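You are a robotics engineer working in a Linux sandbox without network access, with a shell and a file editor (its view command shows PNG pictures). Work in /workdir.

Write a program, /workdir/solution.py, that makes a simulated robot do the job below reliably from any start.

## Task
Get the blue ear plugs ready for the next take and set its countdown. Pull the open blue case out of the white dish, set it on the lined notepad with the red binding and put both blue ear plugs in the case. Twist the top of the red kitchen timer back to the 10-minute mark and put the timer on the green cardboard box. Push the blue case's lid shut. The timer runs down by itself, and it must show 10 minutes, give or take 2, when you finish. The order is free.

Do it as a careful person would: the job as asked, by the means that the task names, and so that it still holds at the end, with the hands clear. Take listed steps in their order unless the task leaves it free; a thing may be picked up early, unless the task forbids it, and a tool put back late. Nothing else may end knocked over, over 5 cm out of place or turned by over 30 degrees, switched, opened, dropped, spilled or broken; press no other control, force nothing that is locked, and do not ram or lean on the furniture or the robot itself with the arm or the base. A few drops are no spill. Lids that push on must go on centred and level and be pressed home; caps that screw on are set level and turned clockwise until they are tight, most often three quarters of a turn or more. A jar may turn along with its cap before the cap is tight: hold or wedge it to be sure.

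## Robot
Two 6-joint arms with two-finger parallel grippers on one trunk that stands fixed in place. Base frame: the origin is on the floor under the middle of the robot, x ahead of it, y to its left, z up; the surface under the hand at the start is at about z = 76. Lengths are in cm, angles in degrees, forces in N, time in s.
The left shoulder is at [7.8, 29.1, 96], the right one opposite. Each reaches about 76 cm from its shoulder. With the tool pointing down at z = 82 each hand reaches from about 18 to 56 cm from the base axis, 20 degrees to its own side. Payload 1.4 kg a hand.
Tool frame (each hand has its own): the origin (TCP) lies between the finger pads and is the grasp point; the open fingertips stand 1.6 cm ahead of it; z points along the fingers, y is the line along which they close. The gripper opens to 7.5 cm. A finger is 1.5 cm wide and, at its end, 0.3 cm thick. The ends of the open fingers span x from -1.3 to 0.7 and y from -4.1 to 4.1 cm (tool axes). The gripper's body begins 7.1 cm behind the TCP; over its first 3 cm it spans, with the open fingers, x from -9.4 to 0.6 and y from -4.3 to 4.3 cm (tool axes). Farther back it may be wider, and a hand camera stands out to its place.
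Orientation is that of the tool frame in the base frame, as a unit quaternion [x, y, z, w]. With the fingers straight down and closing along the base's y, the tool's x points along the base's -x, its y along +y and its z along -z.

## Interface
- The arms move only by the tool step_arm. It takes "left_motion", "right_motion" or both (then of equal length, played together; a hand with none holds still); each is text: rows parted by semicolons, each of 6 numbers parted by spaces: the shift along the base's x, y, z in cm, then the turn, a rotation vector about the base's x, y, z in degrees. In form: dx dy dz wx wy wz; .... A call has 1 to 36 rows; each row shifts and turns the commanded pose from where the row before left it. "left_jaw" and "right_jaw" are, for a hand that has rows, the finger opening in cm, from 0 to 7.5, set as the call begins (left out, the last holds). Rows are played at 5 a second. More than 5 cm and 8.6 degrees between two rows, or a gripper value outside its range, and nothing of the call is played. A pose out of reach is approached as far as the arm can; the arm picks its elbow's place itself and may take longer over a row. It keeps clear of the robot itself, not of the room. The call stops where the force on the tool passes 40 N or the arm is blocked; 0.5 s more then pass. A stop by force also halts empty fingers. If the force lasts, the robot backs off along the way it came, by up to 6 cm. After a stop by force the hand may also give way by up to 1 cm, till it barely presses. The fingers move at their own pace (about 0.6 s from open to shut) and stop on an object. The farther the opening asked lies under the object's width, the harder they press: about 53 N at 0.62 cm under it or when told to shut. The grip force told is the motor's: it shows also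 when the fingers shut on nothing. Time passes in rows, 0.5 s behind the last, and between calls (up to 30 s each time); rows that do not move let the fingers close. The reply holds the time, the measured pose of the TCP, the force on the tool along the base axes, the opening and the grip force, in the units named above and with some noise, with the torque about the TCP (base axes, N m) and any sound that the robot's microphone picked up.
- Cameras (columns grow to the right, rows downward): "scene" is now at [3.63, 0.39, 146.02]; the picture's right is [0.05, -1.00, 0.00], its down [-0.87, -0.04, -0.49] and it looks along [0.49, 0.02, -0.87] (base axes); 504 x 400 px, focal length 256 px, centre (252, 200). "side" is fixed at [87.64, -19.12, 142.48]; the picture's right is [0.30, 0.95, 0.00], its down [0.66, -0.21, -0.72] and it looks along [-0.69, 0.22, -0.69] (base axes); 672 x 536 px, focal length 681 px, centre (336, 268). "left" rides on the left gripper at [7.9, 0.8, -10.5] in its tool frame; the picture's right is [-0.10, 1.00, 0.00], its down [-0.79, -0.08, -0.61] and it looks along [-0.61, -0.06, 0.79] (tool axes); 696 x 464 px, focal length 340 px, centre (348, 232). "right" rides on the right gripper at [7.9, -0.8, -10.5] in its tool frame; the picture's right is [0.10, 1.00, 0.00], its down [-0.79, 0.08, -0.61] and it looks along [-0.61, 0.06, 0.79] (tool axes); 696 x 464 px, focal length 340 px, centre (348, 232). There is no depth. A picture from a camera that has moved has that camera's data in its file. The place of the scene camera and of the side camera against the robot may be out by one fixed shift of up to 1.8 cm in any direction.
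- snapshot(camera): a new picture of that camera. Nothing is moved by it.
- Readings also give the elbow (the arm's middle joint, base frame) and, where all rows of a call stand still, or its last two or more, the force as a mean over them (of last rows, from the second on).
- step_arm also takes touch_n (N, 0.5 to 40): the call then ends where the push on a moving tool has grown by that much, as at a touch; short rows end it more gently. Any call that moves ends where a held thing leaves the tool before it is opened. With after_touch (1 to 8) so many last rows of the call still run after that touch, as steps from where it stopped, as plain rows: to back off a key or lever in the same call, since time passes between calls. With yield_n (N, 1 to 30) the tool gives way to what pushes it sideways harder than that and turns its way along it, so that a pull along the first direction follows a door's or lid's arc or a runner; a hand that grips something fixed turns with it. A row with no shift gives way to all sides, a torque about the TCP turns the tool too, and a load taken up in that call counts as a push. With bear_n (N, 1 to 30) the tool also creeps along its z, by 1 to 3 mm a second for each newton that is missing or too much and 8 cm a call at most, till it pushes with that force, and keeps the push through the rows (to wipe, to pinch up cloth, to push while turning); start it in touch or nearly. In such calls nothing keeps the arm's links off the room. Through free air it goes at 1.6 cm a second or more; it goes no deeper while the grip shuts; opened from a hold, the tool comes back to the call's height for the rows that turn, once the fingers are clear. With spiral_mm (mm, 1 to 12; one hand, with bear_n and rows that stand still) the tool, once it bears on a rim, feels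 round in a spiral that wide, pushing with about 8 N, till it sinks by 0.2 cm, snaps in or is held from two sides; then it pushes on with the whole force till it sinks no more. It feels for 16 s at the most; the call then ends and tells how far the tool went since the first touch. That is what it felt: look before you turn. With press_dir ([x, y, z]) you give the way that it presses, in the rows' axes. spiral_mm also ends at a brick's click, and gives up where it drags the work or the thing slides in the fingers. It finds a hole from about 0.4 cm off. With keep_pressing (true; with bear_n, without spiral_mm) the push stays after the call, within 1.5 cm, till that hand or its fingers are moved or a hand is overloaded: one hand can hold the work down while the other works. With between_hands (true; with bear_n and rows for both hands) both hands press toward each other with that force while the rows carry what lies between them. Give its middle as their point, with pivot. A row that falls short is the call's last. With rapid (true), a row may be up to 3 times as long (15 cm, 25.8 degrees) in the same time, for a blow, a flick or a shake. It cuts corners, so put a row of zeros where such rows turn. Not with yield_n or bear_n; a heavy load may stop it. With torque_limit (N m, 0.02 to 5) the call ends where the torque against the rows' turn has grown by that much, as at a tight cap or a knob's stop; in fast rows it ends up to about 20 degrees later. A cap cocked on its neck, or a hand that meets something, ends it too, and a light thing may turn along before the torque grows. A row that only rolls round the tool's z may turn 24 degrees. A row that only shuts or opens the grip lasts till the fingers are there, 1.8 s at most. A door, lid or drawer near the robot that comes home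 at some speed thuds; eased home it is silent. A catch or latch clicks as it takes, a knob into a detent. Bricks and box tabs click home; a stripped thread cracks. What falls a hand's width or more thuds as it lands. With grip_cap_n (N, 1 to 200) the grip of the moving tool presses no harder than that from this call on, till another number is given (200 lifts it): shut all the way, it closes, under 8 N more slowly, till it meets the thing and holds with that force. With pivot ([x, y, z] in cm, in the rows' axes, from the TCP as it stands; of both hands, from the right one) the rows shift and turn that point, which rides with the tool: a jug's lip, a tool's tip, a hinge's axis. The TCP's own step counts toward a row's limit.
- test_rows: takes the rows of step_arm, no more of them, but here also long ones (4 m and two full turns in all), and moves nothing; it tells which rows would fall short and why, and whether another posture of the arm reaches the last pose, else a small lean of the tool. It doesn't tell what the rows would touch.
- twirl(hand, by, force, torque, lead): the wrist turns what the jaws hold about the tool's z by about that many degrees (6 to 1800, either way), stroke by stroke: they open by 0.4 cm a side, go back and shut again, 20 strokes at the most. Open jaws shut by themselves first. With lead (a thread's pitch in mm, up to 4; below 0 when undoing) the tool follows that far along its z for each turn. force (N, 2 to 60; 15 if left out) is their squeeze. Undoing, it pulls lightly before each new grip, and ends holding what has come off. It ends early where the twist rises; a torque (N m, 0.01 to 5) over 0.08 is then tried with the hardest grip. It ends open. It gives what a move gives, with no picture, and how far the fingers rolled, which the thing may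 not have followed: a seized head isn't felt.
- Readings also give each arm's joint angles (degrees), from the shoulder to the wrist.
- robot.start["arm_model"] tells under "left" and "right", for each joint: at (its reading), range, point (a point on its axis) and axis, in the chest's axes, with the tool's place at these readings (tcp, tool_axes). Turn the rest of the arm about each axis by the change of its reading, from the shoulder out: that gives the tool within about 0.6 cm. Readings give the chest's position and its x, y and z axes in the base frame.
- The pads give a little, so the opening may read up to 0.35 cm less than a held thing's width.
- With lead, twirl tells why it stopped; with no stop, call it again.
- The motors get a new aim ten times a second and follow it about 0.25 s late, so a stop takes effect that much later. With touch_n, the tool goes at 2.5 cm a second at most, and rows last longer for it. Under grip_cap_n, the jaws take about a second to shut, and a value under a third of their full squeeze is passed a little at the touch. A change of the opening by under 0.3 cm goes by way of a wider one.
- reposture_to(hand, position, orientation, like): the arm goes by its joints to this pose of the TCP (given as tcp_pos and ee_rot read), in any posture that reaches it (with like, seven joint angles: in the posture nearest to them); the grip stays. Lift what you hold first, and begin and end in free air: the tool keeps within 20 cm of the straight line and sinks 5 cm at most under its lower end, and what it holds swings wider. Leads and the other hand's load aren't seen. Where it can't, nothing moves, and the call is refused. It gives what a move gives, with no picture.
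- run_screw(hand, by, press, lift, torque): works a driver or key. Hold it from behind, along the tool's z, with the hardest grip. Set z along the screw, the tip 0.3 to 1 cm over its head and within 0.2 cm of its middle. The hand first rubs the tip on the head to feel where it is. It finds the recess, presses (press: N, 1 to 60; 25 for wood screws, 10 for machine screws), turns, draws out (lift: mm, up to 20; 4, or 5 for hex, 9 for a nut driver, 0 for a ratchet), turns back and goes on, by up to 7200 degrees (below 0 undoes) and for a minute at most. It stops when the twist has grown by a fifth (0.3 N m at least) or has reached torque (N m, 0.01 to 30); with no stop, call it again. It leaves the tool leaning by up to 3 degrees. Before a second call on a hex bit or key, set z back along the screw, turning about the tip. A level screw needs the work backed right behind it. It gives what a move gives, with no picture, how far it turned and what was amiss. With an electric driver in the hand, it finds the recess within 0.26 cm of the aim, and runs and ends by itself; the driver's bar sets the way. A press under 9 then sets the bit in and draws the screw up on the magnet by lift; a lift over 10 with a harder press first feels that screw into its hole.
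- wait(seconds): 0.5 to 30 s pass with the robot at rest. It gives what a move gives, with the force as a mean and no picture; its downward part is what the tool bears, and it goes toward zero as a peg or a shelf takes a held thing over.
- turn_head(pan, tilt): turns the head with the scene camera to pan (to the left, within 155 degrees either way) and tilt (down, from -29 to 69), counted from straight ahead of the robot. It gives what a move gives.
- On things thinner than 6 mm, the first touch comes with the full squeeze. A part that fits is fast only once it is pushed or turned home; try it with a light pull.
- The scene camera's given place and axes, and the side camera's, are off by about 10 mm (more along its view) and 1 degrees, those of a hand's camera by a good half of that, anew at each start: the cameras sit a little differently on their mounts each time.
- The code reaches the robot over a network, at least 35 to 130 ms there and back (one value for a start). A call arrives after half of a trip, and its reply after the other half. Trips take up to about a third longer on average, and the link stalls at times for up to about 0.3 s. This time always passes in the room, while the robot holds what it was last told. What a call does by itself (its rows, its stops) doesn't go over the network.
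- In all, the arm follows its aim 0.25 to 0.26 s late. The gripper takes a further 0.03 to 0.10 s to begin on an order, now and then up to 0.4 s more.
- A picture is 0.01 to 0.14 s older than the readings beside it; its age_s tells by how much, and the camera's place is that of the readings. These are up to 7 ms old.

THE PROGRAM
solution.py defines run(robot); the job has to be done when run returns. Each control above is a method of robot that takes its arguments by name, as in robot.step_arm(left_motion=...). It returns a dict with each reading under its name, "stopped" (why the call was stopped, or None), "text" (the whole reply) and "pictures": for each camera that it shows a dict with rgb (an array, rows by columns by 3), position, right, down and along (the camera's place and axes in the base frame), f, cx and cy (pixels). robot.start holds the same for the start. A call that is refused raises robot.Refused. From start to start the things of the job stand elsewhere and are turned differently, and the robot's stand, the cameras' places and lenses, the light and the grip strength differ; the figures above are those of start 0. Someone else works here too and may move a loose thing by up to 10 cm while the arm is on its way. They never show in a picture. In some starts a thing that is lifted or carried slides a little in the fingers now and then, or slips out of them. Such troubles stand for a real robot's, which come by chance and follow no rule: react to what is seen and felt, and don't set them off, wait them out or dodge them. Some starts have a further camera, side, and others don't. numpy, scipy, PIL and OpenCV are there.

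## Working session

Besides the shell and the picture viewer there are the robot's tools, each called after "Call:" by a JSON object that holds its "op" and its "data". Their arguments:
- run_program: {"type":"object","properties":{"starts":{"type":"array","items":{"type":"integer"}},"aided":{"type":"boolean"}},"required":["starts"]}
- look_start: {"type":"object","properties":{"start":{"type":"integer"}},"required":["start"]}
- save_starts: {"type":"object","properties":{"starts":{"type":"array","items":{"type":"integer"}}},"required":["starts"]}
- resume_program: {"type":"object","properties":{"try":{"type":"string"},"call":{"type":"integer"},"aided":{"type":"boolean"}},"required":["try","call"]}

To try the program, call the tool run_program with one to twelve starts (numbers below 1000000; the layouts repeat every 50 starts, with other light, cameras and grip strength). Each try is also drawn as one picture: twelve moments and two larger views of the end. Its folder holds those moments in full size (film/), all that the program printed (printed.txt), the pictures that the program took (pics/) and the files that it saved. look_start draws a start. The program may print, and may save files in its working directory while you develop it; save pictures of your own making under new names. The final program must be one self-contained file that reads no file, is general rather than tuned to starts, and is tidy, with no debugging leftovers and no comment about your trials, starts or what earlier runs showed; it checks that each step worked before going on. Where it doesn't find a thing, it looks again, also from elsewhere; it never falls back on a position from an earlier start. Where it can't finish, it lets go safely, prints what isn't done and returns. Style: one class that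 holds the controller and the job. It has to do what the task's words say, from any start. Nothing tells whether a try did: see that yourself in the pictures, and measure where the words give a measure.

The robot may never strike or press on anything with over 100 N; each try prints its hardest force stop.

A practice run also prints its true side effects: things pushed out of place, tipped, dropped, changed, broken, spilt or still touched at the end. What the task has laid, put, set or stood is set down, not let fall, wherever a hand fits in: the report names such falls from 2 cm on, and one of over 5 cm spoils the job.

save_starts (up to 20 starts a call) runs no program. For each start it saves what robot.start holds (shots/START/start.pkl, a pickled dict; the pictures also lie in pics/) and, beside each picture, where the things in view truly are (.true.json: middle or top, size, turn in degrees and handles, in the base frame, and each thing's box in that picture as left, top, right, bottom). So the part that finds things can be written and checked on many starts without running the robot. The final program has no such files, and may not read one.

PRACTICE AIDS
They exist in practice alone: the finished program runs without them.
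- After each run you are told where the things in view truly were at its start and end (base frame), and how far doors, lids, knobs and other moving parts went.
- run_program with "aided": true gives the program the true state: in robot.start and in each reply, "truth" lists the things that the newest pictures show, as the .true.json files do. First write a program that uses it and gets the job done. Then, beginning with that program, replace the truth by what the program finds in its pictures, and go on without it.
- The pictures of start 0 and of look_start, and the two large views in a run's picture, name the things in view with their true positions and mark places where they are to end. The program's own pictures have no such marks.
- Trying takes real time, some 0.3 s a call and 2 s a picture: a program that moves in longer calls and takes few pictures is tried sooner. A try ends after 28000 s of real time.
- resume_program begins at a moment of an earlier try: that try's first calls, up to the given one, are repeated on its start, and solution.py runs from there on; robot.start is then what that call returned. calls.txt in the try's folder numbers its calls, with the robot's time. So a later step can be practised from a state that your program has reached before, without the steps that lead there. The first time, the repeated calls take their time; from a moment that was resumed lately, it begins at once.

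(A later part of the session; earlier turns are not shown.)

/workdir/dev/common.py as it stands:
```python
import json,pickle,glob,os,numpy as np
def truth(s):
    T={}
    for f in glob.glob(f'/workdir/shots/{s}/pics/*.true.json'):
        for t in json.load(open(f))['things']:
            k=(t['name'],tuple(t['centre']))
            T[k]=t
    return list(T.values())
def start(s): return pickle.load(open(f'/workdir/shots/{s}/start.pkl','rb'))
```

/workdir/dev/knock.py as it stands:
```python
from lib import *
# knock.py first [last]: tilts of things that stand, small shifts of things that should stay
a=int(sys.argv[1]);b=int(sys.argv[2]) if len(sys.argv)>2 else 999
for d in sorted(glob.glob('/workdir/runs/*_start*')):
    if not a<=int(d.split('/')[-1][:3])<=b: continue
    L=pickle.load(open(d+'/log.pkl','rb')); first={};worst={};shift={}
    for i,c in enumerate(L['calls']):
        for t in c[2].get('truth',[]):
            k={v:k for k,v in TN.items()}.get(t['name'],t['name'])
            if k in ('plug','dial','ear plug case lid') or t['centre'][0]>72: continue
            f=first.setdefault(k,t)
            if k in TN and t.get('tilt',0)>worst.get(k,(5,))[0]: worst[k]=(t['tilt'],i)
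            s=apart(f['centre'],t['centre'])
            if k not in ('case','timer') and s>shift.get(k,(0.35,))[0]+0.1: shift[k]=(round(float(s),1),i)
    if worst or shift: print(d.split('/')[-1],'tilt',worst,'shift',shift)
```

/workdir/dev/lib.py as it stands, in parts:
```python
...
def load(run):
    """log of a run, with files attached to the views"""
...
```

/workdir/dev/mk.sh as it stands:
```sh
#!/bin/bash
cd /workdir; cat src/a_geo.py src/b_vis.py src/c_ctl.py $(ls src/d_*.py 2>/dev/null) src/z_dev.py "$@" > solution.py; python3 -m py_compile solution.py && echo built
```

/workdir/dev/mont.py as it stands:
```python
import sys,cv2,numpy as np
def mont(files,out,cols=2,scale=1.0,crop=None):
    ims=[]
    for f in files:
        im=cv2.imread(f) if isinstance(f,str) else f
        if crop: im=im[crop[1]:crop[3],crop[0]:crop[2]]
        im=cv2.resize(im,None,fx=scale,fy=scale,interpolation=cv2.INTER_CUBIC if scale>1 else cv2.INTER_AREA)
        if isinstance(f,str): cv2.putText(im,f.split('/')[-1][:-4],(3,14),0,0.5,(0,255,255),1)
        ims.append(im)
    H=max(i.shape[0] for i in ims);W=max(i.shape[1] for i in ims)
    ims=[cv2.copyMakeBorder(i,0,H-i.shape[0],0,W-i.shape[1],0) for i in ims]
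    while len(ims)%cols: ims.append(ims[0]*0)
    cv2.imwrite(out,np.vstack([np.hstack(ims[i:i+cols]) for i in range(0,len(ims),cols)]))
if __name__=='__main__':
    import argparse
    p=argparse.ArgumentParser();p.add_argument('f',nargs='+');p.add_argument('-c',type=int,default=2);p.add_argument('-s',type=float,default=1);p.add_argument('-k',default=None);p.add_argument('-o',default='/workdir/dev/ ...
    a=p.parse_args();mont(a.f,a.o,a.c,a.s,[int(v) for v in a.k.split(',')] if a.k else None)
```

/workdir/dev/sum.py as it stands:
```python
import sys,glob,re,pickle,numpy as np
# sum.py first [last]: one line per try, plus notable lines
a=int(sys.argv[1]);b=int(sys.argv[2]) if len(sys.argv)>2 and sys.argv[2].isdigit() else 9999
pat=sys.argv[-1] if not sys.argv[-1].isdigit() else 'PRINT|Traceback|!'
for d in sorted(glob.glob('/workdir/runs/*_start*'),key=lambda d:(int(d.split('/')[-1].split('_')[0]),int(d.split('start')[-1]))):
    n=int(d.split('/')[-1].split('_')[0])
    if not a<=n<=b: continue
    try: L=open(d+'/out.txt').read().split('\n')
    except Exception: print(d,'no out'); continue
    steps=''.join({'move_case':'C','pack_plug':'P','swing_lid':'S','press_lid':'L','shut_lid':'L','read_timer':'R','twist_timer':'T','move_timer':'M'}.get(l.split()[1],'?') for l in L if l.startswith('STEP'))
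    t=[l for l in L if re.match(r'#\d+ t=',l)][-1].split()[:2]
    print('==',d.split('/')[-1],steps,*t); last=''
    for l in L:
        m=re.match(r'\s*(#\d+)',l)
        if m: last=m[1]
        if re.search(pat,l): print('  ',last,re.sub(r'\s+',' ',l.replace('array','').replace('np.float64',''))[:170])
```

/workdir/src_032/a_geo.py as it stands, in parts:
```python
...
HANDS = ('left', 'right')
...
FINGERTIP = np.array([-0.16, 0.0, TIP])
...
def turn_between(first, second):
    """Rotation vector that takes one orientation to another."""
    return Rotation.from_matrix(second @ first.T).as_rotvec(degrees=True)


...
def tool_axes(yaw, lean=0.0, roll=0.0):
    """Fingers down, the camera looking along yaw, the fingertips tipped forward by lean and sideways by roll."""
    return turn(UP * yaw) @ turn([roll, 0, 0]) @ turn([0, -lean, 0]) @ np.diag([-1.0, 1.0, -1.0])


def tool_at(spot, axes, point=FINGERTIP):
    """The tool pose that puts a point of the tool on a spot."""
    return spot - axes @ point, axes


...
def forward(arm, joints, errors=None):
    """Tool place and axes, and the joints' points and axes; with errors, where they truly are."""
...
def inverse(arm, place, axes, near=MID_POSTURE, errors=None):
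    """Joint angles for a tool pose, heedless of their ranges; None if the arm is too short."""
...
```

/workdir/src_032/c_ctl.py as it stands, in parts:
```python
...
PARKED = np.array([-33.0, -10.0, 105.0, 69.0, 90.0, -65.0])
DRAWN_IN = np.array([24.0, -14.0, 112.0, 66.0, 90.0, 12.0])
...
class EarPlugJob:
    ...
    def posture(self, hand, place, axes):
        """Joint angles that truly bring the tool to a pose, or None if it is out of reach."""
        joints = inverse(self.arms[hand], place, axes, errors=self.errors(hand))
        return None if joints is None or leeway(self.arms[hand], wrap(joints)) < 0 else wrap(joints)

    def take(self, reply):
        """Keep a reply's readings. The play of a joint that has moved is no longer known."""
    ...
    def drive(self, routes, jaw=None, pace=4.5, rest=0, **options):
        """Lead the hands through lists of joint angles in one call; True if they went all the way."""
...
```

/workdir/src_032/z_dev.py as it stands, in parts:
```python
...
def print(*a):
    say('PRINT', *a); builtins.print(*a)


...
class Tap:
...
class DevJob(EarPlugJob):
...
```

Call:
{"op": "run_program", "data": {"starts": [47,97,147,197,247,297], "aided": true}}

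```text
start 47: the program ran to its end; ended at 206 s after 175 calls; force stops 0; side effects: none; picture: runs/034_start47/film.png
truly, at the start (base frame, cm): ear plug case middle [50.0, 9.0, 77.6], turned -90.0 degrees; test log pad middle [32.8, 5.8, 76.3], turned 176.0 degrees; two-flange ear plug middle [26.1, 18.4, 76.6], turned -28.0 degrees; two-flange ear plug middle [18.3, 10.2, 76.6], turned 33.0 degrees; dial middle [36.0, -15.0, 80.8], turned to 104.2 degrees (shut 0.0, open 355.0); kitchen timer middle [36.0, -15.0, 77.7], turned -90.0 degrees; large ear plug box middle [54.4, -13.3, 77.3], turned -20.0 degrees; ear plug case lid middle [46.7, 9.0, 80.1], turned to 120.0 degrees (shut 0.0, open 170.0); drying dish middle [50.0, 9.0, 77.2], turned -90.0 degrees; table tripod middle [50.1, -42.8, 94.2], turned -90.0 degrees
truly, at the end (base frame, cm): ear plug case middle [35.3, 3.4, 77.5], turned -139.0 degrees; test log pad middle [32.8, 5.8, 76.3], turned 176.0 degrees; two-flange ear plug middle [35.6, 3.7, 77.4], turned -50.0 degrees; two-flange ear plug middle [35.0, 2.9, 77.4], turned -55.0 degrees; dial middle [54.3, -13.6, 83.4], turned to 58.3 degrees (shut 0.0, open 355.0); kitchen timer middle [54.3, -13.6, 80.3], turned -79.0 degrees; large ear plug box middle [54.4, -13.3, 77.3], turned -20.0 degrees; ear plug case lid middle [35.4, 3.4, 78.7], turned to -0.0 degrees (shut 0.0, open 170.0); mobile phone middle [45.3, -50.5, 108.4], turned -112.0 degrees; table tripod middle [50.1, -42.8, 94.2], turned -90.0 degrees; pocket camera middle [50.0, -45.1, 109.4], turned -112.0 degrees; camera head middle [50.3, -44.6, 114.6], turned to -0.0 degrees (shut -45.0, open 45.0); camera swivel arm middle [50.6, -43.5, 114.3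], turned to -0.0 degrees (shut -90.0, open 90.0); demonstration ear block middle [46.5, 63.4, 78.1], turned -90.0 degrees; camera cable middle [61.4, -38.1, 89.2]; laptop lid middle [70.3, -49.8, 96.6], turned to 113.5 degrees (shut 0.0, open 135.0)
truly, parts that move: dial turns from 0 (shut) to 355 (open) degrees: 104.2 at the start, 58.3 to 104.2 on the way, 58.3 at the end; ear plug case lid turns from 0 (shut) to 170 (open) degrees: 120 at the start, -0 to 120.2 on the way, -0 at the end; camera swivel arm turns from -90 (shut) to 90 (open) degrees: -0 at the start, -0 to -0 on the way, -0 at the end; camera head turns from -45 (shut) to 45 (open) degrees: -0 at the start, -0 to -0 on the way, -0 at the end; right mouse button slides from 0 (shut) to 1 (open) mm: -0 at the start, -0 to -0 on the way, -0 at the end; mouse wheel turns from 0 (shut) to 360 (open) degrees: -0 at the start, -0 to -0 on the way, -0 at the end; laptop lid turns from 0 (shut) to 135 (open) degrees: 113.5 at the start, 113.5 to 113.5 on the way, 113.5 at the end; ear plug case lid turns from 0 (shut) to 170 (open) degrees: 120 at the start, 120 to 120 on the way, 120 at the end
Setback: the timer is no longer where it was
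Done; the timer shows 9.7 minutes.

start 97: the program ran to its end; ended at 252 s after 193 calls; force stops 0; side effects: none; picture: runs/034_start97/film.png
truly, at the start (base frame, cm): ear plug case middle [50.0, 9.0, 77.6], turned -90.0 degrees; test log pad middle [32.8, 5.8, 76.3], turned 176.0 degrees; two-flange ear plug middle [26.1, 18.4, 76.6], turned -28.0 degrees; two-flange ear plug middle [18.3, 10.2, 76.6], turned 33.0 degrees; dial middle [36.0, -15.0, 80.8], turned to 104.1 degrees (shut 0.0, open 355.0); kitchen timer middle [36.0, -15.0, 77.7], turned -90.0 degrees; large ear plug box middle [54.4, -13.3, 77.3], turned -20.0 degrees; ear plug case lid middle [46.7, 9.0, 80.1], turned to 120.0 degrees (shut 0.0, open 170.0); drying dish middle [50.0, 9.0, 77.2], turned -90.0 degrees; demonstration ear block middle [46.5, 63.4, 78.1], turned -90.0 degrees; table tripod middle [50.1, -42.8, 94.2], turned -90.0 degrees
truly, at the end (base frame, cm): ear plug case middle [35.1, 3.2, 77.5], turned -131.0 degrees; test log pad middle [32.8, 5.8, 76.3], turned 176.0 degrees; two-flange ear plug middle [35.5, 3.3, 77.4], turned -29.0 degrees; two-flange ear plug middle [35.0, 2.3, 77.4], turned -11.0 degrees; dial middle [54.1, -13.6, 83.4], turned to 55.6 degrees (shut 0.0, open 355.0); kitchen timer middle [54.1, -13.6, 80.3], turned -79.0 degrees; large ear plug box middle [54.4, -13.3, 77.3], turned -20.0 degrees; ear plug case lid middle [35.2, 3.1, 78.7], turned to -0.0 degrees (shut 0.0, open 170.0); mobile phone middle [45.3, -50.5, 108.4], turned -112.0 degrees; table tripod middle [50.1, -42.8, 94.2], turned -90.0 degrees; pocket camera middle [50.0, -45.1, 109.4], turned -112.0 degrees; small camera plug middle [52.7,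 -46.2, 105.9], turned -112.0 degrees; camera head middle [50.3, -44.6, 114.6], turned to -0.0 degrees (shut -45.0, open 45.0); camera swivel arm middle [50.6, -43.5, 114.3], turned to -0.0 degrees (shut -90.0, open 90.0); demonstration ear block middle [46.5, 63.4, 78.1], turned -90.0 degrees; camera cable middle [61.4, -38.1, 89.2]
truly, parts that move: dial turns from 0 (shut) to 355 (open) degrees: 104.1 at the start, 55.6 to 104.1 on the way, 55.6 at the end; ear plug case lid turns from 0 (shut) to 170 (open) degrees: 120 at the start, -0 to 120.4 on the way, -0 at the end; camera swivel arm turns from -90 (shut) to 90 (open) degrees: -0 at the start, -0 to -0 on the way, -0 at the end; camera head turns from -45 (shut) to 45 (open) degrees: -0 at the start, -0 to -0 on the way, -0 at the end; right mouse button slides from 0 (shut) to 1 (open) mm: -0 at the start, -0 to -0 on the way, -0 at the end; ear plug case lid turns from 0 (shut) to 170 (open) degrees: 120 at the start, 120 to 120 on the way, 120 at the end; ear plug case lid turns from 0 (shut) to 170 (open) degrees: 26 at the start, 26 to 26 on the way, 26 at the end; ear plug case lid turns from 0 (shut) to 170 (open) degrees: 120 at the start, 120 to 120 on the way, 120 at the end
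Setback: the right hand did not get there: it fell short
Done; the timer shows 9.3 minutes.

start 147: the program ran to its end; ended at 199 s after 170 calls; force stops 0; side effects: none; picture: runs/034_start147/film.png
truly, at the start (base frame, cm): ear plug case middle [50.0, 9.0, 77.6], turned -90.0 degrees; test log pad middle [32.8, 5.8, 76.3], turned 176.0 degrees; two-flange ear plug middle [26.1, 18.4, 76.6], turned -28.0 degrees; two-flange ear plug middle [18.3, 10.2, 76.6], turned 33.0 degrees; dial middle [36.0, -15.0, 80.8], turned to 104.2 degrees (shut 0.0, open 355.0); kitchen timer middle [36.0, -15.0, 77.7], turned -90.0 degrees; large ear plug box middle [54.4, -13.3, 77.3], turned -20.0 degrees; ear plug case lid middle [46.7, 9.0, 80.1], turned to 120.0 degrees (shut 0.0, open 170.0); drying dish middle [50.0, 9.0, 77.2], turned -90.0 degrees; table tripod middle [50.1, -42.8, 94.2], turned -90.0 degrees; pocket camera middle [50.0, -45.1, 109.4], turned -112.0 degrees; camera swivel arm middle [50.6, -43.5, 114.3], turned to -0.0 degrees (shut -90.0, open 90.0)
truly, at the end (base frame, cm): ear plug case middle [34.6, 3.7, 77.5], turned -137.0 degrees; test log pad middle [32.8, 5.8, 76.3], turned 176.0 degrees; two-flange ear plug middle [34.8, 3.9, 77.4], turned -45.0 degrees; two-flange ear plug middle [34.1, 3.0, 77.4], turned -39.0 degrees; dial middle [54.2, -13.5, 83.4], turned to 59.2 degrees (shut 0.0, open 355.0); kitchen timer middle [54.2, -13.5, 80.3], turned -80.0 degrees; large ear plug box middle [54.4, -13.3, 77.3], turned -20.0 degrees; ear plug case lid middle [34.7, 3.7, 78.7], turned to -0.0 degrees (shut 0.0, open 170.0); mobile phone middle [45.3, -50.5, 108.4], turned -112.0 degrees; table tripod middle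 [50.1, -42.8, 94.2], turned -90.0 degrees; pocket camera middle [50.0, -45.1, 109.4], turned -112.0 degrees; camera head middle [50.3, -44.6, 114.6], turned to -0.0 degrees (shut -45.0, open 45.0); camera swivel arm middle [50.6, -43.5, 114.3], turned to -0.0 degrees (shut -90.0, open 90.0); demonstration ear block middle [46.5, 63.4, 78.1], turned -90.0 degrees; camera cable middle [61.4, -38.1, 89.2]; laptop lid middle [70.3, -49.8, 96.6], turned to 113.5 degrees (shut 0.0, open 135.0)
truly, parts that move: dial turns from 0 (shut) to 355 (open) degrees: 104.2 at the start, 59.2 to 104.2 on the way, 59.2 at the end; ear plug case lid turns from 0 (shut) to 170 (open) degrees: 120 at the start, -0 to 120.3 on the way, -0 at the end; camera swivel arm turns from -90 (shut) to 90 (open) degrees: -0 at the start, -0 to -0 on the way, -0 at the end; camera head turns from -45 (shut) to 45 (open) degrees: -0 at the start, -0 to -0 on the way, -0 at the end; right mouse button slides from 0 (shut) to 1 (open) mm: -0 at the start, -0 to -0 on the way, -0 at the end; laptop lid turns from 0 (shut) to 135 (open) degrees: 113.5 at the start, 113.5 to 113.5 on the way, 113.5 at the end; ear plug case lid turns from 0 (shut) to 170 (open) degrees: 120 at the start, 120 to 120 on the way, 120 at the end; ear plug case lid turns from 0 (shut) to 170 (open) degrees: 26 at the start, 26 to 26 on the way, 26 at the end
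Done; the timer shows 10.0 minutes.

start 197: the program ran to its end; ended at 173 s after 143 calls; force stops 0; side effects: none; picture: runs/034_start197/film.png
truly, at the start (base frame, cm): ear plug case middle [50.0, 9.0, 77.6], turned -90.0 degrees; test log pad middle [32.8, 5.8, 76.3], turned 176.0 degrees; two-flange ear plug middle [26.1, 18.4, 76.6], turned -28.0 degrees; two-flange ear plug middle [18.3, 10.2, 76.6], turned 33.0 degrees; dial middle [36.0, -15.0, 80.8], turned to 104.2 degrees (shut 0.0, open 355.0); kitchen timer middle [36.0, -15.0, 77.7], turned -90.0 degrees; large ear plug box middle [54.4, -13.3, 77.3], turned -20.0 degrees; ear plug case lid middle [46.7, 9.0, 80.1], turned to 120.0 degrees (shut 0.0, open 170.0); drying dish middle [50.0, 9.0, 77.2], turned -90.0 degrees; table tripod middle [50.1, -42.8, 94.2], turned -90.0 degrees
truly, at the end (base frame, cm): ear plug case middle [35.0, 4.1, 77.5], turned -129.0 degrees; test log pad middle [32.8, 5.8, 76.3], turned 176.0 degrees; two-flange ear plug middle [35.5, 4.5, 77.4], turned -38.0 degrees; two-flange ear plug middle [34.7, 3.4, 77.4], turned -29.0 degrees; dial middle [54.3, -13.6, 83.4], turned to 59.1 degrees (shut 0.0, open 355.0); kitchen timer middle [54.3, -13.6, 80.3], turned -79.0 degrees; large ear plug box middle [54.4, -13.3, 77.3], turned -20.0 degrees; ear plug case lid middle [35.1, 4.1, 78.7], turned to -0.0 degrees (shut 0.0, open 170.0); mobile phone middle [45.3, -50.5, 108.4], turned -112.0 degrees; table tripod middle [50.1, -42.8, 94.2], turned -90.0 degrees; pocket camera middle [50.0, -45.1, 109.4], turned -112.0 degrees; camera head middle [50.3, -44.6, 114.6], turned to -0.0 degrees (shut -45.0, open 45.0); camera swivel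 arm middle [50.6, -43.5, 114.3], turned to -0.0 degrees (shut -90.0, open 90.0); demonstration ear block middle [46.5, 63.4, 78.1], turned -90.0 degrees; camera cable middle [61.4, -38.1, 89.2]; laptop lid middle [70.3, -49.8, 96.6], turned to 113.5 degrees (shut 0.0, open 135.0)
truly, parts that move: dial turns from 0 (shut) to 355 (open) degrees: 104.2 at the start, 59.1 to 104.2 on the way, 59.1 at the end; ear plug case lid turns from 0 (shut) to 170 (open) degrees: 120 at the start, -0 to 120.2 on the way, -0 at the end; camera swivel arm turns from -90 (shut) to 90 (open) degrees: -0 at the start, -0 to -0 on the way, -0 at the end; camera head turns from -45 (shut) to 45 (open) degrees: -0 at the start, -0 to -0 on the way, -0 at the end; right mouse button slides from 0 (shut) to 1 (open) mm: -0 at the start, -0 to -0 on the way, -0 at the end; laptop lid turns from 0 (shut) to 135 (open) degrees: 113.5 at the start, 113.5 to 113.5 on the way, 113.5 at the end; ear plug case lid turns from 0 (shut) to 170 (open) degrees: 120 at the start, 120 to 120 on the way, 120 at the end; ear plug case lid turns from 0 (shut) to 170 (open) degrees: 26 at the start, 26 to 26 on the way, 26 at the end
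Done; the timer shows 9.9 minutes.

start 247: the program ran to its end; ended at 197 s after 163 calls; force stops 0; side effects: none; picture: runs/034_start247/film.png
truly, at the start (base frame, cm): ear plug case middle [50.0, 9.0, 77.6], turned -90.0 degrees; test log pad middle [32.8, 5.8, 76.3], turned 176.0 degrees; two-flange ear plug middle [26.1, 18.4, 76.6], turned -28.0 degrees; two-flange ear plug middle [18.3, 10.2, 76.6], turned 33.0 degrees; dial middle [36.0, -15.0, 80.8], turned to 104.2 degrees (shut 0.0, open 355.0); kitchen timer middle [36.0, -15.0, 77.7], turned -90.0 degrees; large ear plug box middle [54.4, -13.3, 77.3], turned -20.0 degrees; ear plug case lid middle [46.7, 9.0, 80.1], turned to 120.0 degrees (shut 0.0, open 170.0); drying dish middle [50.0, 9.0, 77.2], turned -90.0 degrees; table tripod middle [50.1, -42.7, 94.2], turned -90.0 degrees; right mouse button middle [64.8, -25.4, 78.5], slid to -0.0 (shut 0.0, open 0.1); camera cable middle [61.4, -38.1, 89.2]; mouse wheel middle [65.5, -26.6, 78.4], turned to -0.0 degrees (shut 0.0, open 360.0); laptop power plug middle [66.3, -31.8, 83.8], turned -154.0 degrees; left mouse button middle [66.6, -27.6, 78.5], slid to -0.0 (shut 0.0, open 0.1); computer mouse middle [67.4, -25.1, 77.7], turned -141.0 degrees
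truly, at the end (base frame, cm): ear plug case middle [34.5, 3.3, 77.5], turned -132.0 degrees; test log pad middle [32.8, 5.8, 76.3], turned 176.0 degrees; two-flange ear plug middle [34.8, 3.6, 77.4], turned -30.0 degrees; two-flange ear plug middle [34.1, 2.7, 77.4], turned -32.0 degrees; dial middle [54.1, -13.5, 83.4], turned to 59.7 degrees (shut 0.0, open 355.0); kitchen timer middle [54.1, -13.5, 80.3], turned -80.0 degrees; large ear plug box middle [54.4, -13.3, 77.3], turned -20.0 degrees; ear plug case lid middle [34.6, 3.3, 78.7], turned to -0.0 degrees (shut 0.0, open 170.0); mobile phone middle [45.3, -50.4, 108.4], turned -112.0 degrees; table tripod middle [50.1, -42.7, 94.2], turned -90.0 degrees; pocket camera middle [50.0, -45.1, 109.4], turned -112.0 degrees; camera head middle [50.3, -44.5, 114.6], turned to -0.0 degrees (shut -45.0, open 45.0); camera swivel arm middle [50.6, -43.5, 114.3], turned to -0.0 degrees (shut -90.0, open 90.0); demonstration ear block middle [46.5, 63.4, 78.1], turned -90.0 degrees; camera cable middle [61.4, -38.1, 89.2]; laptop lid middle [70.4, -49.8, 96.6], turned to 113.5 degrees (shut 0.0, open 135.0)
truly, parts that move: dial turns from 0 (shut) to 355 (open) degrees: 104.2 at the start, 59.7 to 104.2 on the way, 59.7 at the end; ear plug case lid turns from 0 (shut) to 170 (open) degrees: 120 at the start, -0 to 120.3 on the way, -0 at the end; right mouse button slides from 0 (shut) to 1 (open) mm: -0 at the start, -0 to -0 on the way, -0 at the end; mouse wheel turns from 0 (shut) to 360 (open) degrees: -0 at the start, -0 to -0 on the way, -0 at the end; left mouse button slides from 0 (shut) to 1 (open) mm: -0 at the start, -0 to -0 on the way, -0 at the end; laptop lid turns from 0 (shut) to 135 (open)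 degrees: 113.5 at the start, 113.5 to 113.5 on the way, 113.5 at the end; camera head turns from -45 (shut) to 45 (open) degrees: -0 at the start, -0 to -0 on the way, -0 at the end; camera swivel arm turns from -90 (shut) to 90 (open) degrees: -0 at the start, -0 to -0 on the way, -0 at the end
Done; the timer shows 10.1 minutes.

start 297: the program ran to its end; ended at 183 s after 149 calls; force stops 0; side effects: none; picture: runs/034_start297/film.png
truly, at the start (base frame, cm): ear plug case middle [50.0, 9.0, 77.6], turned -90.0 degrees; test log pad middle [32.8, 5.8, 76.3], turned 176.0 degrees; two-flange ear plug middle [26.1, 18.4, 76.6], turned -28.0 degrees; two-flange ear plug middle [18.3, 10.2, 76.6], turned 33.0 degrees; dial middle [36.0, -15.0, 80.8], turned to 104.2 degrees (shut 0.0, open 355.0); kitchen timer middle [36.0, -15.0, 77.7], turned -90.0 degrees; large ear plug box middle [54.4, -13.3, 77.3], turned -20.0 degrees; ear plug case lid middle [46.7, 9.0, 80.1], turned to 120.0 degrees (shut 0.0, open 170.0); drying dish middle [50.0, 9.0, 77.2], turned -90.0 degrees; table tripod middle [50.1, -42.8, 94.2], turned -90.0 degrees; camera cable middle [61.4, -38.1, 89.2]; right mouse button middle [64.8, -25.4, 78.5], slid to -0.0 (shut 0.0, open 0.1); mobile phone middle [45.3, -50.5, 108.4], turned -112.0 degrees; mouse wheel middle [65.5, -26.6, 78.4], turned to -0.0 degrees (shut 0.0, open 360.0); laptop power plug middle [66.3, -31.8, 83.8], turned -154.0 degrees; left mouse button middle [66.6, -27.6, 78.5], slid to -0.0 (shut 0.0, open 0.1)
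truly, at the end (base frame, cm): ear plug case middle [34.5, 3.7, 77.5], turned -129.0 degrees; test log pad middle [32.8, 5.8, 76.3], turned 176.0 degrees; two-flange ear plug middle [34.8, 4.1, 77.4], turned -40.0 degrees; two-flange ear plug middle [34.4, 3.1, 77.5], turned -36.0 degrees; dial middle [54.0, -13.5, 83.4], turned to 56.7 degrees (shut 0.0, open 355.0); kitchen timer middle [54.0, -13.5, 80.3], turned -79.0 degrees; large ear plug box middle [54.4, -13.3, 77.3], turned -20.0 degrees; ear plug case lid middle [34.5, 3.7, 78.7], turned to -0.0 degrees (shut 0.0, open 170.0); mobile phone middle [45.3, -50.5, 108.4], turned -112.0 degrees; table tripod middle [50.1, -42.8, 94.2], turned -90.0 degrees; pocket camera middle [50.0, -45.1, 109.4], turned -112.0 degrees; camera head middle [50.3, -44.6, 114.6], turned to -0.0 degrees (shut -45.0, open 45.0); camera swivel arm middle [50.6, -43.5, 114.3], turned to -0.0 degrees (shut -90.0, open 90.0); demonstration ear block middle [46.5, 63.4, 78.1], turned -90.0 degrees; camera cable middle [61.4, -38.1, 89.2]; laptop lid middle [70.3, -49.8, 96.6], turned to 113.5 degrees (shut 0.0, open 135.0)
truly, parts that move: dial turns from 0 (shut) to 355 (open) degrees: 104.2 at the start, 56.7 to 104.2 on the way, 56.7 at the end; ear plug case lid turns from 0 (shut) to 170 (open) degrees: 120 at the start, -0 to 120.1 on the way, -0 at the end; right mouse button slides from 0 (shut) to 1 (open) mm: -0 at the start, -0 to -0 on the way, -0 at the end; mouse wheel turns from 0 (shut) to 360 (open) degrees: -0 at the start, -0 to -0 on the way, -0 at the end; left mouse button slides from 0 (shut) to 1 (open) mm: -0 at the start, -0 to -0 on the way, -0 at the end; laptop lid turns from 0 (shut) to 135 (open)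 degrees: 113.5 at the start, 113.5 to 113.5 on the way, 113.5 at the end; camera head turns from -45 (shut) to 45 (open) degrees: -0 at the start, -0 to -0 on the way, -0 at the end; camera swivel arm turns from -90 (shut) to 90 (open) degrees: -0 at the start, -0 to -0 on the way, -0 at the end
Done; the timer shows 9.5 minutes.
```

```bash
cd /workdir/dev && python3 sum.py 34 'PRINT|Traceback|take a plug|close look' | cut -c1-200; python3 knock.py 34; grep -n -B12 -A8 "fell short" ../runs/034_start97/out.txt | cut -c1-220
```

```text
== 034_start47 CPPLLLRTM?M #174 t=205.7
   #33  choose take a close look ('left', 0, 0, 9) 26
   #35  choose take a plug to the case ('left', 0, -8, 0) 8
   #58  choose take a close look ('left', 0, 0, 13) 31
   #60  choose take a plug to the case ('left', -20, -8, 0) 60
   #140 PRINT Setback: the timer is no longer where it was
   #143  choose take a close look ('right', 0, 0, 9) 45
   #175 PRINT Done; the timer shows 9.7 minutes.
== 034_start97 CPPPLL?RTM #192 t=251.7
   #29  choose take a close look ('left', 0, 0, 9) 26
   #31  choose take a plug to the case ('left', 0, -8, 0) 8
   #52  choose take a close look ('left', 0, 0, 13) 31
   #54  choose take a plug to the case ('right', -20, -8, 0) 55
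   #60 PRINT Setback: the right hand did not get there: it fell short
   #62  choose take a close look ('left', 0, 0, 13) 37
   #65  choose take a plug to the case ('left', -20, -8, 0) 85
   #126  choose take a close look ('right', 0, 0, 9) 30
   #193 PRINT Done; the timer shows 9.3 minutes.
== 034_start147 CPPLLLRTM #169 t=199.0
   #29  choose take a close look ('left', 0, 0, 9) 26
   #31  choose take a plug to the case ('left', 0, -8, 0) 8
   #52  choose take a close look ('left', 0, 0, 13) 31
   #54  choose take a plug to the case ('right', -20, -8, 0) 55
   #170 PRINT Done; the timer shows 10.0 minutes.
== 034_start197 CPPLLRTM #142 t=173.0
   #30  choose take a close look ('left', 0, 0, 9) 26
   #32  choose take a plug to the case ('left', 0, 0, 0) 8
   #53  choose take a close look ('left', 0, 0, 13) 31
   #55  choose take a plug to the case ('left', -20, -8, 0) 73
   #143 PRINT Done; the timer shows 9.9 minutes.
== 034_start247 CPPLLLRTM #162 t=196.8
   #29  choose take a close look ('left', 0, 0, 9) 26
   #31  choose take a plug to the case ('left', 0, -8, 0) 8
   #52  choose take a close look ('left', 0, 0, 13) 31
   #54  choose take a plug to the case ('left', -20, -8, 0) 58
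   #163 PRINT Done; the timer shows 10.1 minutes.
== 034_start297 CPPLLRTM #148 t=182.8
   #30  choose take a close look ('left', 0, 0, 9) 26
   #32  choose take a plug to the case ('left', 0, -8, 0) 8
   #53  choose take a close look ('left', 0, 0, 13) 31
   #55  choose take a plug to the case ('left', -20, -8, 0) 64
   #149 PRINT Done; the timer shows 9.5 minutes.
034_start97 tilt {'case': (8, 101)} shift {}
86-   #54 look left dis(1) not(-8) plugs [array([18.4, 10.2])] 0.2s
87-      plug [18.37 10.22 76.   33.29 -3.99]
88-   choose take a plug to the case ('right', -20, -8, 0) 55
89-   berth (0, -8, 0)
90-   choose get there (0, 0) 0
91-#55 t=67.2 l [26.98 20.02 99.66] y-11 l16 e [ 0.01 -0.04 -0.45] F [0.2, -1.9, -2.1] gap 7.51 0.0  
92-#56 t=69.2 l [ 26.72  48.11 101.74] y-29 l7 e [-0.04 -0.08 -0.12] F [-1.8, -2.7, -3.3] gap 7.51 0.0  
93-#57 t=71.2 r [ 26.87 -19.8  100.06] y13 l15 e [0.14 0.2  0.09] F [0.6, -1.0, -0.6] gap 7.51 0.1  
94-   choose get there (0, 0) 2
95-#58 t=74.7 r [18.75 10.21 82.31] y13 l-8 e [ 0.25 -0.12  0.32] F [-2.5, -7.8, 0.2] gap 2.61 0.0  
96-   #59 look right not(-2) plugs [] 0.2s
97-#60 t=76.2 r [19.12 10.32 80.82] y13 l-8 e [0.02 0.2  0.03] F [1.9, 3.9, 1.7] gap 2.61 0.1  {'right hand out of reach, approached as far as the arm can': "row 3 (row 3: the arm would meet the robot's body; short by 1.
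98:PRINT Setback: the right hand did not get there: it fell short
99-#61 t=83.9 r [ 25.66 -47.4  101.61] y32 l5 e [-0.33  0.09 -0.72] F [-3.6, 3.0, -4.0] gap 2.61 0.0  
100-   #62 look scene box(-0) tim(-1) dis(-0) not(0) plugs [] 0.2s
101-STEP pack_plug
102-   choose take a close look ('left', 0, 0, 13) 37
103-#63 t=86.3 l [27.09 19.86 99.71] y-10 l15 e [ 0.14 -0.06 -0.03] F [3.1, -0.1, 2.2] gap 7.51 0.1  
104-   choose get there (0, 0) 0
105-#64 t=89.4 l [18.78 10.68 90.53] y-57 l0 e [0.13 0.22 0.08] F [-0.1, 1.2, 0.8] gap 7.51 0.0  
106-   #65 look left dis(1) not(-22) plugs [array([18.4, 10.1])] 0.2s
```

```bash
cd /workdir/dev && cat lib.py | head -40; cat plan.py; ls; python3 - <<'E'
import pickle
L=pickle.load(open('/workdir/runs/034_start97/log.pkl','rb'))
for i in (58,60): print(L['calls'][i][2]['text'][:1200])
E
```

```text
import sys,time,pickle,json,glob
from common import *
from mont import mont
for f in ('a_geo','b_vis'): exec(compile(open(f'/workdir/src/{f}.py').read(),f'/workdir/src/{f}.py','exec'))
np.set_printoptions(precision=2,suppress=True,linewidth=200)
def draw(v,im,parts,col=(0,255,255),k=1,o=(0,0)):
    for P in parts:
        cv2.polylines(im,[cv2.convexHull(np.round((((project(v,P)-o)+0.5)*k-0.5)*16).astype(np.int32))],True,col,1,cv2.LINE_AA,4)
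TN={'notepad':'test log pad','box':'large ear plug box','timer':'kitchen timer','dish':'drying dish','case':'ear plug case','plug':'two-flange ear plug'}

def load(run):
    """log of a run, with files attached to the views"""
    d=glob.glob(f'/workdir/runs/{run}*')[0] if not run.startswith('/') else run
    if os.path.isdir(f'/workdir/runs/{run}'): d=f'/workdir/runs/{run}'
    L=pickle.load(open(d+'/log.pkl','rb'))
    fs=sorted(f for f in glob.glob(d+'/pics/*.png') if not f.split('/')[-1].startswith('000'))
    snaps=[i for i,c in enumerate(L['calls']) if c[0]=='snapshot']
    fs=fs[len(fs)-len(snaps):]
    L['files']=dict(zip(snaps,fs))
    for v in L['views']: v.file=L['files'][v.n]
    L['by']={v.n:v for v in L['views']}
    return L
def full(v):
    rgb=cv2.imread(v.file)[...,::-1]
    w=open_picture(dict(rgb=rgb,right=v.axes[:,0],down=v.axes[:,1],along=v.axes[:,2],position=v.place,f=v.focal,cx=v.centre[0]+.5,cy=v.centre[1]+.5))
    for k,x in vars(v).items(): setattr(w,k,x)
    w.raw=rgb
    return w
def crop(v,pt,half,k,parts=(),cols=((0,255,255),(0,0,255),(0,255,0),(255,0,255))):
    c=np.round(project(v,np.array(pt,float))).astype(int) if len(pt)==3 else np.array(pt,int)
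    im=cv2.copyMakeBorder(cv2.imread(v.file),400,400,400,400,0)
    c=np.clip(c,-100,[790,560]);o=c-half
    im=im[o[1]+400:o[1]+400+2*half,o[0]+400:o[0]+400+2*half]
    im=cv2.resize(im,None,fx=k,fy=k,interpolation=cv2.INTER_CUBIC)
    for P,col in zip(parts,cols*3): draw(v,im,P,col,k,o)
    cv2.putText(im,'#%d'%v.n,(3,14),0,0.5,(0,255,255),1)
    return im
"""offline planning over (mixed) layouts"""
import sys,time,pickle,os
os.environ['OMP_NUM_THREADS']=os.environ['OPENBLAS_NUM_THREADS']='1'
from common import *
from multiprocessing import Pool
SRC=os.environ.get('SRC','src')
for f in ('a_geo','b_vis'): exec(compile(open(f'/workdir/{SRC}/{f}.py').read(),f,'exec'))
exec(compile(open(f'/workdir/{SRC}/c_ctl.py').read()+open(f'/workdir/{SRC}/d_job.py').read(),'job','exec'))
np.set_printoptions(precision=1,suppress=True,linewidth=200)
OUT=[]
def say(*a): OUT.append(a)
def true(*a): pass
TN={'notepad':'test log pad','box':'large ear plug box','timer':'kitchen timer','dish':'drying dish','case':'ear plug case'}
def layout(s):
    O=pickle.load(open('/workdir/dev/layouts.pkl','rb')); return O.get(s,O[1])
def mixed(k):
    if k<40: return layout(k)
    r=np.random.default_rng(k); o=layout(k%40); P=[]
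    o['notepad'][:2]+=r.normal(0,1.5,2); o['notepad'][3]=r.uniform(-180,180)
    while len(P)<2:
        q=layout(r.integers(40)); p=q['plugs'][r.integers(len(q['plugs']))]+np.r_[r.normal(0,.7,2),0,r.uniform(0,360),0]
        w=abs(within(o['notepad'],p)[:2])
        if np.linalg.norm(np.maximum(w-[5.3,7.4],0))>3 and apart(p,o['timer'])>7 and apart(p,o['dish'])>9 and apart(p,o['box'])>8 and all(apart(p,x)>5 for x in P) and p[0]>19: P.append(p)
    o['plugs']=P; return o
def dense(gaps):
    b=[np.linspace([1,0],[0,1],c) for c in (14,12,4)]
    return np.vstack([np.einsum('ia,jb,kc,abcd->ijkd',*b,p.reshape(2,2,2,3)).reshape(-1,3) for g in gaps for p in gripper_parts(g)]+[gripper_points(gaps[0])])
class Job(EarPlugJob):
    def find(s,*a): pass
    def find_case(s): return s.pose('case')
    def travel(s,hand,goal,jaw=None):
        s.arms[hand].joints=s.route(hand,[goal])[0]; s.arms[HANDS[hand=='left']].joints=PARKED
    def approach(s,hand,name,grasp,*a): s.travel(hand,grasp())
    def pick_up(s,hand,name,pose,*a): s.load=SimpleNamespace(hand=hand,name=name,pose=pose,axes=s.tool(hand)[1])
    def look(s,*a): return SimpleNamespace(found=KINDS)
    def set_down(s,spot,axes):
        l,s.load=s.load,None; s.levels[l.name]=spot[2]; s.renew(l.name,np.r_[spot,l.pose[3]+turn_between(l.axes,axes)[2],l.pose[4]])
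def make(k):
    j=Job(SimpleNamespace(start=start(0),Refused=KeyError)); o=mixed(k); r=np.random.default_rng(k+1000)
    for h in HANDS: j.state[j.slots[h]]=r.normal(0,1,len(ARM_SPREAD))*ARM_SPREAD*0.7; j.arms[h].joints=PARKED
    for n in TN: j.renew(n,o[n])
    j.loose_plugs=list(o['plugs']); return j,o,r
def one(k):
    j,o,r=make(k); res=[]; t=time.process_time()
    try: j.move_case()
    except RuntimeError as e: return [(k,-9,-9,999,str(e),o['notepad'])]
    j.state[j.slots['case'][:2]]+=r.normal(0,.4,2); t=time.process_time()-t
    while j.loose_plugs:
        p=j.loose_plugs.pop(0); t1=time.process_time()
        try: h,a,b=j.plan_plug(p)
        except RuntimeError as e: res.append((k,-9,-9,999,str(e),p,j.pose('case'))); continue
        t1=time.process_time()-t1
        pl,R=j.plug_grasp(p,*a); P=dense([2.6,0.8]); cost=int(OUT[-1][-1])
        told,tR=forward(j.arms[h],j.posture(h,pl,R))[:2]
        res.append((k,round(min(clearance(s,P@R.T+pl) for s in j.solids()),1),round(min(clearance(s,P@tR.T+told) for s in ROBOT_BODY),1),cost,h,a,b,p[[0,1,3]],j.pose('case')[[0,1,3]],round(t,1),round(t1,1)))
        j.packed_plugs.append(np.r_[j.free_side(b[0])*heading(b[0]-90),b[0]]); j.travel(h,j.plug_berth(0,*b))
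    return res
if __name__=='__main__':
    r=sum(Pool(2).map(one,range(int(sys.argv[1]),int(sys.argv[2]))),[])
    print(len(r),'none',sum(x[3]==999 for x in r),'clear<0.3',sum(-9<x[1]<.3 for x in r),'<0.6',sum(-9<x[1]<.6 for x in r),'body<0.3',sum(-9<x[2]<.3 for x in r),'cost>45',sum(45<x[3]<999 for x in r),'time',max(x[-2] for x in r if x[3]<999),max(x[-1] for x in r if x[3]<999))
    for x in sorted(r,key=lambda x:min(x[1],x[2],1)-x[3]/200)[:int(sys.argv[3])]: print(*x)
base.py
cal1.py
cal2.py
cal3.py
cal_004_start1.pkl
cal_004_start25.pkl
col.py
common.py
dl.py
e1.py
ed.py
ex1.py
ex2.py
ex3.py
ex4.py
ex5.py
ex6.py
ex7.py
ex8.py
final.py
fing.py
kin.py
knock.py
lay.py
layouts.pkl
lib.py
m.png
m2.png
miss.py
mk.sh
mont.py
moved.py
mv2.py
o.sh
o.txt
plan.py
probe_self.py
q1.py
q2.py
q3.py
q4.py
q5.py
scenes0.png
scenes1.png
scenes2.png
see.py
shp.py
sl.py
slide.py
solution_033.py
sp.py
sum.py
t.py
t1.py
t_bay.py
t_dial.py
t_fall.py
t_false.py
t_find.py
t_fp.py
t_held.py
t_in.py
t_in2.py
t_in3.py
t_iou.py
t_page.py
t_speck.py
t_survey.py
t_w.py
tr.py
trip.py
v0.py
v1.py
w.sh
x_drop.py
x_prof.py
time: 74.7
left_tcp_pos: [26.6, 48.1, 102.13]
left_ee_rot: [0.272, 0.952, 0.108, 0.092]
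left_force: [-1.8, -1.9, -1.9]
left_wrist_torque: [0.04, -0.05, 0.03]
left_finger_gap: 7.51
left_grip_force: 0.0
left_joint angles: [-32.8, -10.4, 0.0, 105.6, 68.5, 90.2, -64.8]
left_elbow: [3.7, 28.51, 121.99]
right_tcp_pos: [18.72, 10.73, 82.62]
right_ee_rot: [-0.106, 0.991, 0.012, -0.076]
right_force: [-2.5, -7.8, 0.2]
right_wrist_torque: [0.05, -0.05, 0.04]
right_finger_gap: 2.61
right_grip_force: 0.0
right_joint angles: [64.8, 49.9, 0.0, 70.6, 63.0, 81.8, 52.4]
right_elbow: [15.4, -9.9, 113.02]
right joints allow a turn about the tool's z of: [60.0, -40.0]
chest position: [0.01, 0.01, 96.0]
chest axes: [[1.0, 0.0, 0.0], [0.0, 1.0, 0.0], [0.0, 0.0, 1.0]]
head pan, tilt: [0.0, 58.0]
time: 76.2
left_tcp_pos: [26.6, 48.11, 102.14]
left_ee_rot: [0.272, 0.952, 0.108, 0.092]
left_force: [-1.7, -1.3, -1.7]
left_wrist_torque: [0.01, -0.02, 0.04]
left_finger_gap: 7.51
left_grip_force: 0.0
left_joint angles: [-32.8, -10.4, 0.0, 105.6, 68.5, 90.2, -64.8]
left_elbow: [3.7, 28.51, 121.99]
right_tcp_pos: [17.95, 11.1, 81.34]
right_ee_rot: [-0.107, 0.991, 0.017, -0.073]
right_force: [1.9, 3.9, 1.7]
right_wrist_torque: [-0.04, 0.0, 0.07]
right_finger_gap: 2.61
right_grip_force: 0.1
right_joint angles: [65.9, 50.2, 0.0, 72.8, 59.6, 81.8, 53.4]
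right_elbow: [15.09, -9.61, 112.89]
right hand out of reach, approached as far as the arm can: row 3 (row 3: the arm would meet the robot's body; short by 1.0 cm and 0.0 degrees)
right joints allow a turn about the tool's z of: [20.0, 0.0]
chest position: [0.01, 0.01, 96.0]
chest axes: [[1.0, 0.0, 0.0], [0.0, 1.0, 0.0], [0.0, 0.0, 1.0]]
head pan, tilt: [0.0, 58.0]
```

```bash
cd /workdir/dev && cat probe_self.py | head -60; cat > t_near.py <<'E'
from lib import *
import sys
rows=[]
for d in sorted(glob.glob('/workdir/runs/0[23]*_start*')):
    try: L=pickle.load(open(d+'/log.pkl','rb'))
    except Exception: continue
    o=[]
    for h in HANDS:
        a=L['arms'][h]; e=L['state'][L['slots'][h]].copy(); e[17:]=0
        pl,R=tool_at(np.array([18.4,10.2,76.2]),tool_axes(13,-8))
        j=inverse(a,pl,R,errors=e); t,tR=forward(a,j)[:2]
        o.append((t+tR@FINGERTIP)-(pl+R@FINGERTIP))
    rows.append(np.r_[o[0],o[1]])
    if '034' in d: print(d[-12:],rows[-1])
rows=np.array(rows); print(len(rows),rows.mean(0),rows.std(0)); 
for k in (0.3,0.5,0.7,1.0,1.3,1.6): print(k,(rows[:,0]<-k).mean(),(rows[:,3]<-k).mean(),((rows[:,0]<-k)&(rows[:,3]<-k)).mean())
E
python3 t_near.py
```

```text
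def run(robot):
    job = DevJob(Tap(robot))
    job.take(robot.turn_head(pan=0, tilt=58))
    job.drive({hand: [PARKED] for hand in HANDS}, WIDE, rest=1)
    rng = np.random.default_rng(int(abs(robot.start['left_tcp_pos'][2]) * 1000))
    hand = 'left'; arm = job.arms[hand]
    job.drive({hand: [inverse(arm, np.array([40, 20, 95.]), tool_axes(0, 10))]}, rest=2)
    p0, a0 = forward(arm, arm.aim)[:2]
    out = []
    while len(out) < 330:
        p = np.array([rng.uniform(17, 36), rng.uniform(-22, 45), rng.uniform(77.5, 95)])
        yaw, lean, roll = rng.uniform(-170, 130), rng.uniform(-16, 45), rng.uniform(-14, 14)
        a = tool_axes(yaw, lean, roll)
        j = job.posture(hand, p, a)
        if j is None: continue
        b = job.bearing(hand, p)
        b = max(b, -50)
        jm = j.copy(); jm[:5] = [-b * np.sign(arm.axes[0][2]) * -1, 35, 70, 60, 90]
        poses = [(p0, a0)] + [forward(arm, q)[:2] for q in np.linspace(arm.aim, jm, 3)[1:]] + [forward(arm, q)[:2] for q in np.linspace(jm, j, 3)[1:]]
        rows = [np.r_[y[0] - x[0], turn_between(x[1], y[1])] for x, y in zip(poses, poses[1:])]
        r = robot.test_rows(left_motion='; '.join(' '.join(f'{v:.3f}' for v in row) for row in rows))
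        out.append((p, yaw, lean, roll, j, r['text']))
    pickle.dump((out, job.arms), open('probe.pkl', 'wb'))
034_start147 [-0.21 -0.32  0.29 -0.65  0.93  0.58]
034_start197 [ 0.51 -0.36  0.15  0.42  0.79  0.47]
034_start247 [-0.23  0.    0.17 -0.37  1.17  0.46]
034_start297 [-0.59 -0.01  0.19 -0.46  1.08  0.45]
/034_start47 [-0.2  -0.02  0.11 -0.33  1.17  0.46]
/034_start97 [-0.54 -0.35  0.25 -0.72  0.96  0.54]
122 [-0.12 -0.49  0.1  -0.1   0.26  0.3 ] [0.44 0.69 0.2  0.46 0.76 0.19]
0.3 0.32786885245901637 0.3524590163934426 0.1557377049180328
0.5 0.22950819672131148 0.18032786885245902 0.05737704918032787
0.7 0.07377049180327869 0.09836065573770492 0.01639344262295082
1.0 0.02459016393442623 0.01639344262295082 0.0
1.3 0.0 0.0 0.0
1.6 0.0 0.0 0.0
```

```bash
cd /workdir && cat > dev/probe2.py <<'E'

def run(robot):
    job = DevJob(Tap(robot))
    job.take(robot.turn_head(pan=0, tilt=58))
    job.drive({hand: [DRAWN_IN, PARKED] for hand in HANDS}, 2.6, rest=3)
    out = []
    for hand in HANDS:
        arm = job.arms[hand]
        job.drive({hand: [DRAWN_IN, inverse(arm, np.array([30, 10, 92.]), tool_axes(0, 0))]}, rest=2)
        p0, a0 = forward(arm, arm.aim)[:2]
        for yaw, lean, z in product(range(-120, 121, 15), (-24, -16, -8, 0), (76.3, 78.3, 80.8)):
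            a = tool_axes(yaw, lean)
            p = tool_at(np.array([23.5, 10, z]), a)[0]
            j = job.posture(hand, p, a)
            if j is None: continue
            jm = job.posture(hand, p + [5, 0, 0], a)
            if jm is None: jm = j
            poses = [(p0, a0)] + [forward(arm, q)[:2] for q in [(arm.aim + jm) / 2, jm, j]]
            rows = [np.r_[y[0] - x[0], turn_between(x[1], y[1])] for x, y in zip(poses, poses[1:])] + [np.r_[-0.25, 0, 0, 0, 0, 0]] * 33
            r = robot.test_rows(**{hand + '_motion': '; '.join(' '.join(f'{v:.3f}' for v in row) for row in rows)})
            out.append((hand, p, yaw, lean, z, r['text']))
        job.drive({hand: [DRAWN_IN, PARKED]}, rest=2)
    pickle.dump((out, job.arms), open('probe.pkl', 'wb'))
E
dev/mk.sh dev/probe2.py
```

```text
built
```

Call:
{"op": "run_program", "data": {"starts": [47], "aided": true}}

```text
start 47: the program ran to its end; ended at 36 s after 283 calls; force stops 0; side effects: none; picture: runs/035_start47/film.png
truly, at the start (base frame, cm): ear plug case middle [50.0, 9.0, 77.6], turned -90.0 degrees; test log pad middle [32.8, 5.8, 76.3], turned 176.0 degrees; two-flange ear plug middle [26.1, 18.4, 76.6], turned -28.0 degrees; two-flange ear plug middle [18.3, 10.2, 76.6], turned 33.0 degrees; dial middle [36.0, -15.0, 80.8], turned to 104.2 degrees (shut 0.0, open 355.0); kitchen timer middle [36.0, -15.0, 77.7], turned -90.0 degrees; large ear plug box middle [54.4, -13.3, 77.3], turned -20.0 degrees; ear plug case lid middle [46.7, 9.0, 80.1], turned to 120.0 degrees (shut 0.0, open 170.0); drying dish middle [50.0, 9.0, 77.2], turned -90.0 degrees; table tripod middle [50.1, -42.8, 94.2], turned -90.0 degrees
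truly, at the end (base frame, cm): ear plug case middle [50.0, 9.0, 77.6], turned -90.0 degrees; test log pad middle [32.8, 5.8, 76.3], turned 176.0 degrees; two-flange ear plug middle [26.1, 18.4, 76.6], turned -28.0 degrees; two-flange ear plug middle [18.3, 10.2, 76.6], turned 33.0 degrees; dial middle [36.0, -15.0, 80.8], turned to 100.6 degrees (shut 0.0, open 355.0); kitchen timer middle [36.0, -15.0, 77.7], turned -90.0 degrees; large ear plug box middle [54.4, -13.3, 77.3], turned -20.0 degrees; ear plug case lid middle [46.7, 9.0, 80.1], turned to 120.0 degrees (shut 0.0, open 170.0); mobile phone middle [45.3, -50.5, 108.4], turned -112.0 degrees; table tripod middle [50.1, -42.8, 94.2], turned -90.0 degrees; pocket camera middle [50.0, -45.1, 109.4], turned -112.0 degrees; camera head middle [50.3, -44.6, 114.6], turned to -0.0 degrees (shut -45.0, open 45.0); camera swivel arm middle [50.6, -43.5, 114.3], turned to -0.0 degrees (shut -90.0, open 90.0); demonstration ear block middle [46.5, 63.4, 78.1], turned -90.0 degrees; camera cable middle [61.4, -38.1, 89.2]; laptop lid middle [70.3, -49.8, 96.6], turned to 113.5 degrees (shut 0.0, open 135.0)
truly, parts that move: dial turns from 0 (shut) to 355 (open) degrees: 104.2 at the start, 100.6 to 104.2 on the way, 100.6 at the end; ear plug case lid turns from 0 (shut) to 170 (open) degrees: 120 at the start, 120 to 120 on the way, 120 at the end; camera head turns from -45 (shut) to 45 (open) degrees: -0 at the start, -0 to -0 on the way, -0 at the end; camera swivel arm turns from -90 (shut) to 90 (open) degrees: -0 at the start, -0 to -0 on the way, -0 at the end; laptop lid turns from 0 (shut) to 135 (open) degrees: 113.5 at the start, 113.5 to 113.5 on the way, 113.5 at the end
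```

```bash
cd /workdir && python3 dev/final.py >/dev/null; cd dev && cat > t_probe2.py <<'E'
from lib import *
import re
out,arms=pickle.load(open('/workdir/runs/035_start47/probe.pkl','rb'))
print(len(out)); print(out[5][-1][-500:]); print(out[50][-1][-500:])
E
python3 t_probe2.py
```

```text
277
left hand would fall short: row 3, 4, 5, 6, 7, 8, 9, 10, 11, 12, 13, 14, 15, 16, 17, 18, 19, 20, 21, 22, 23, 24, 25, 26, 27, 28, 29, 30, 31, 32, 33, 34, 35, 36 (row 3: the arm would meet the robot's body; short by 1.4 cm and 0.0 degrees; no clear posture reaches the last pose from here)
left hand would fall short: row 26, 27, 28, 29, 30, 31, 32, 33, 34, 35, 36 (row 26: the arm would meet the robot's body; short by 0.5 cm and 0.0 degrees; no clear posture reaches the last pose from here)
```

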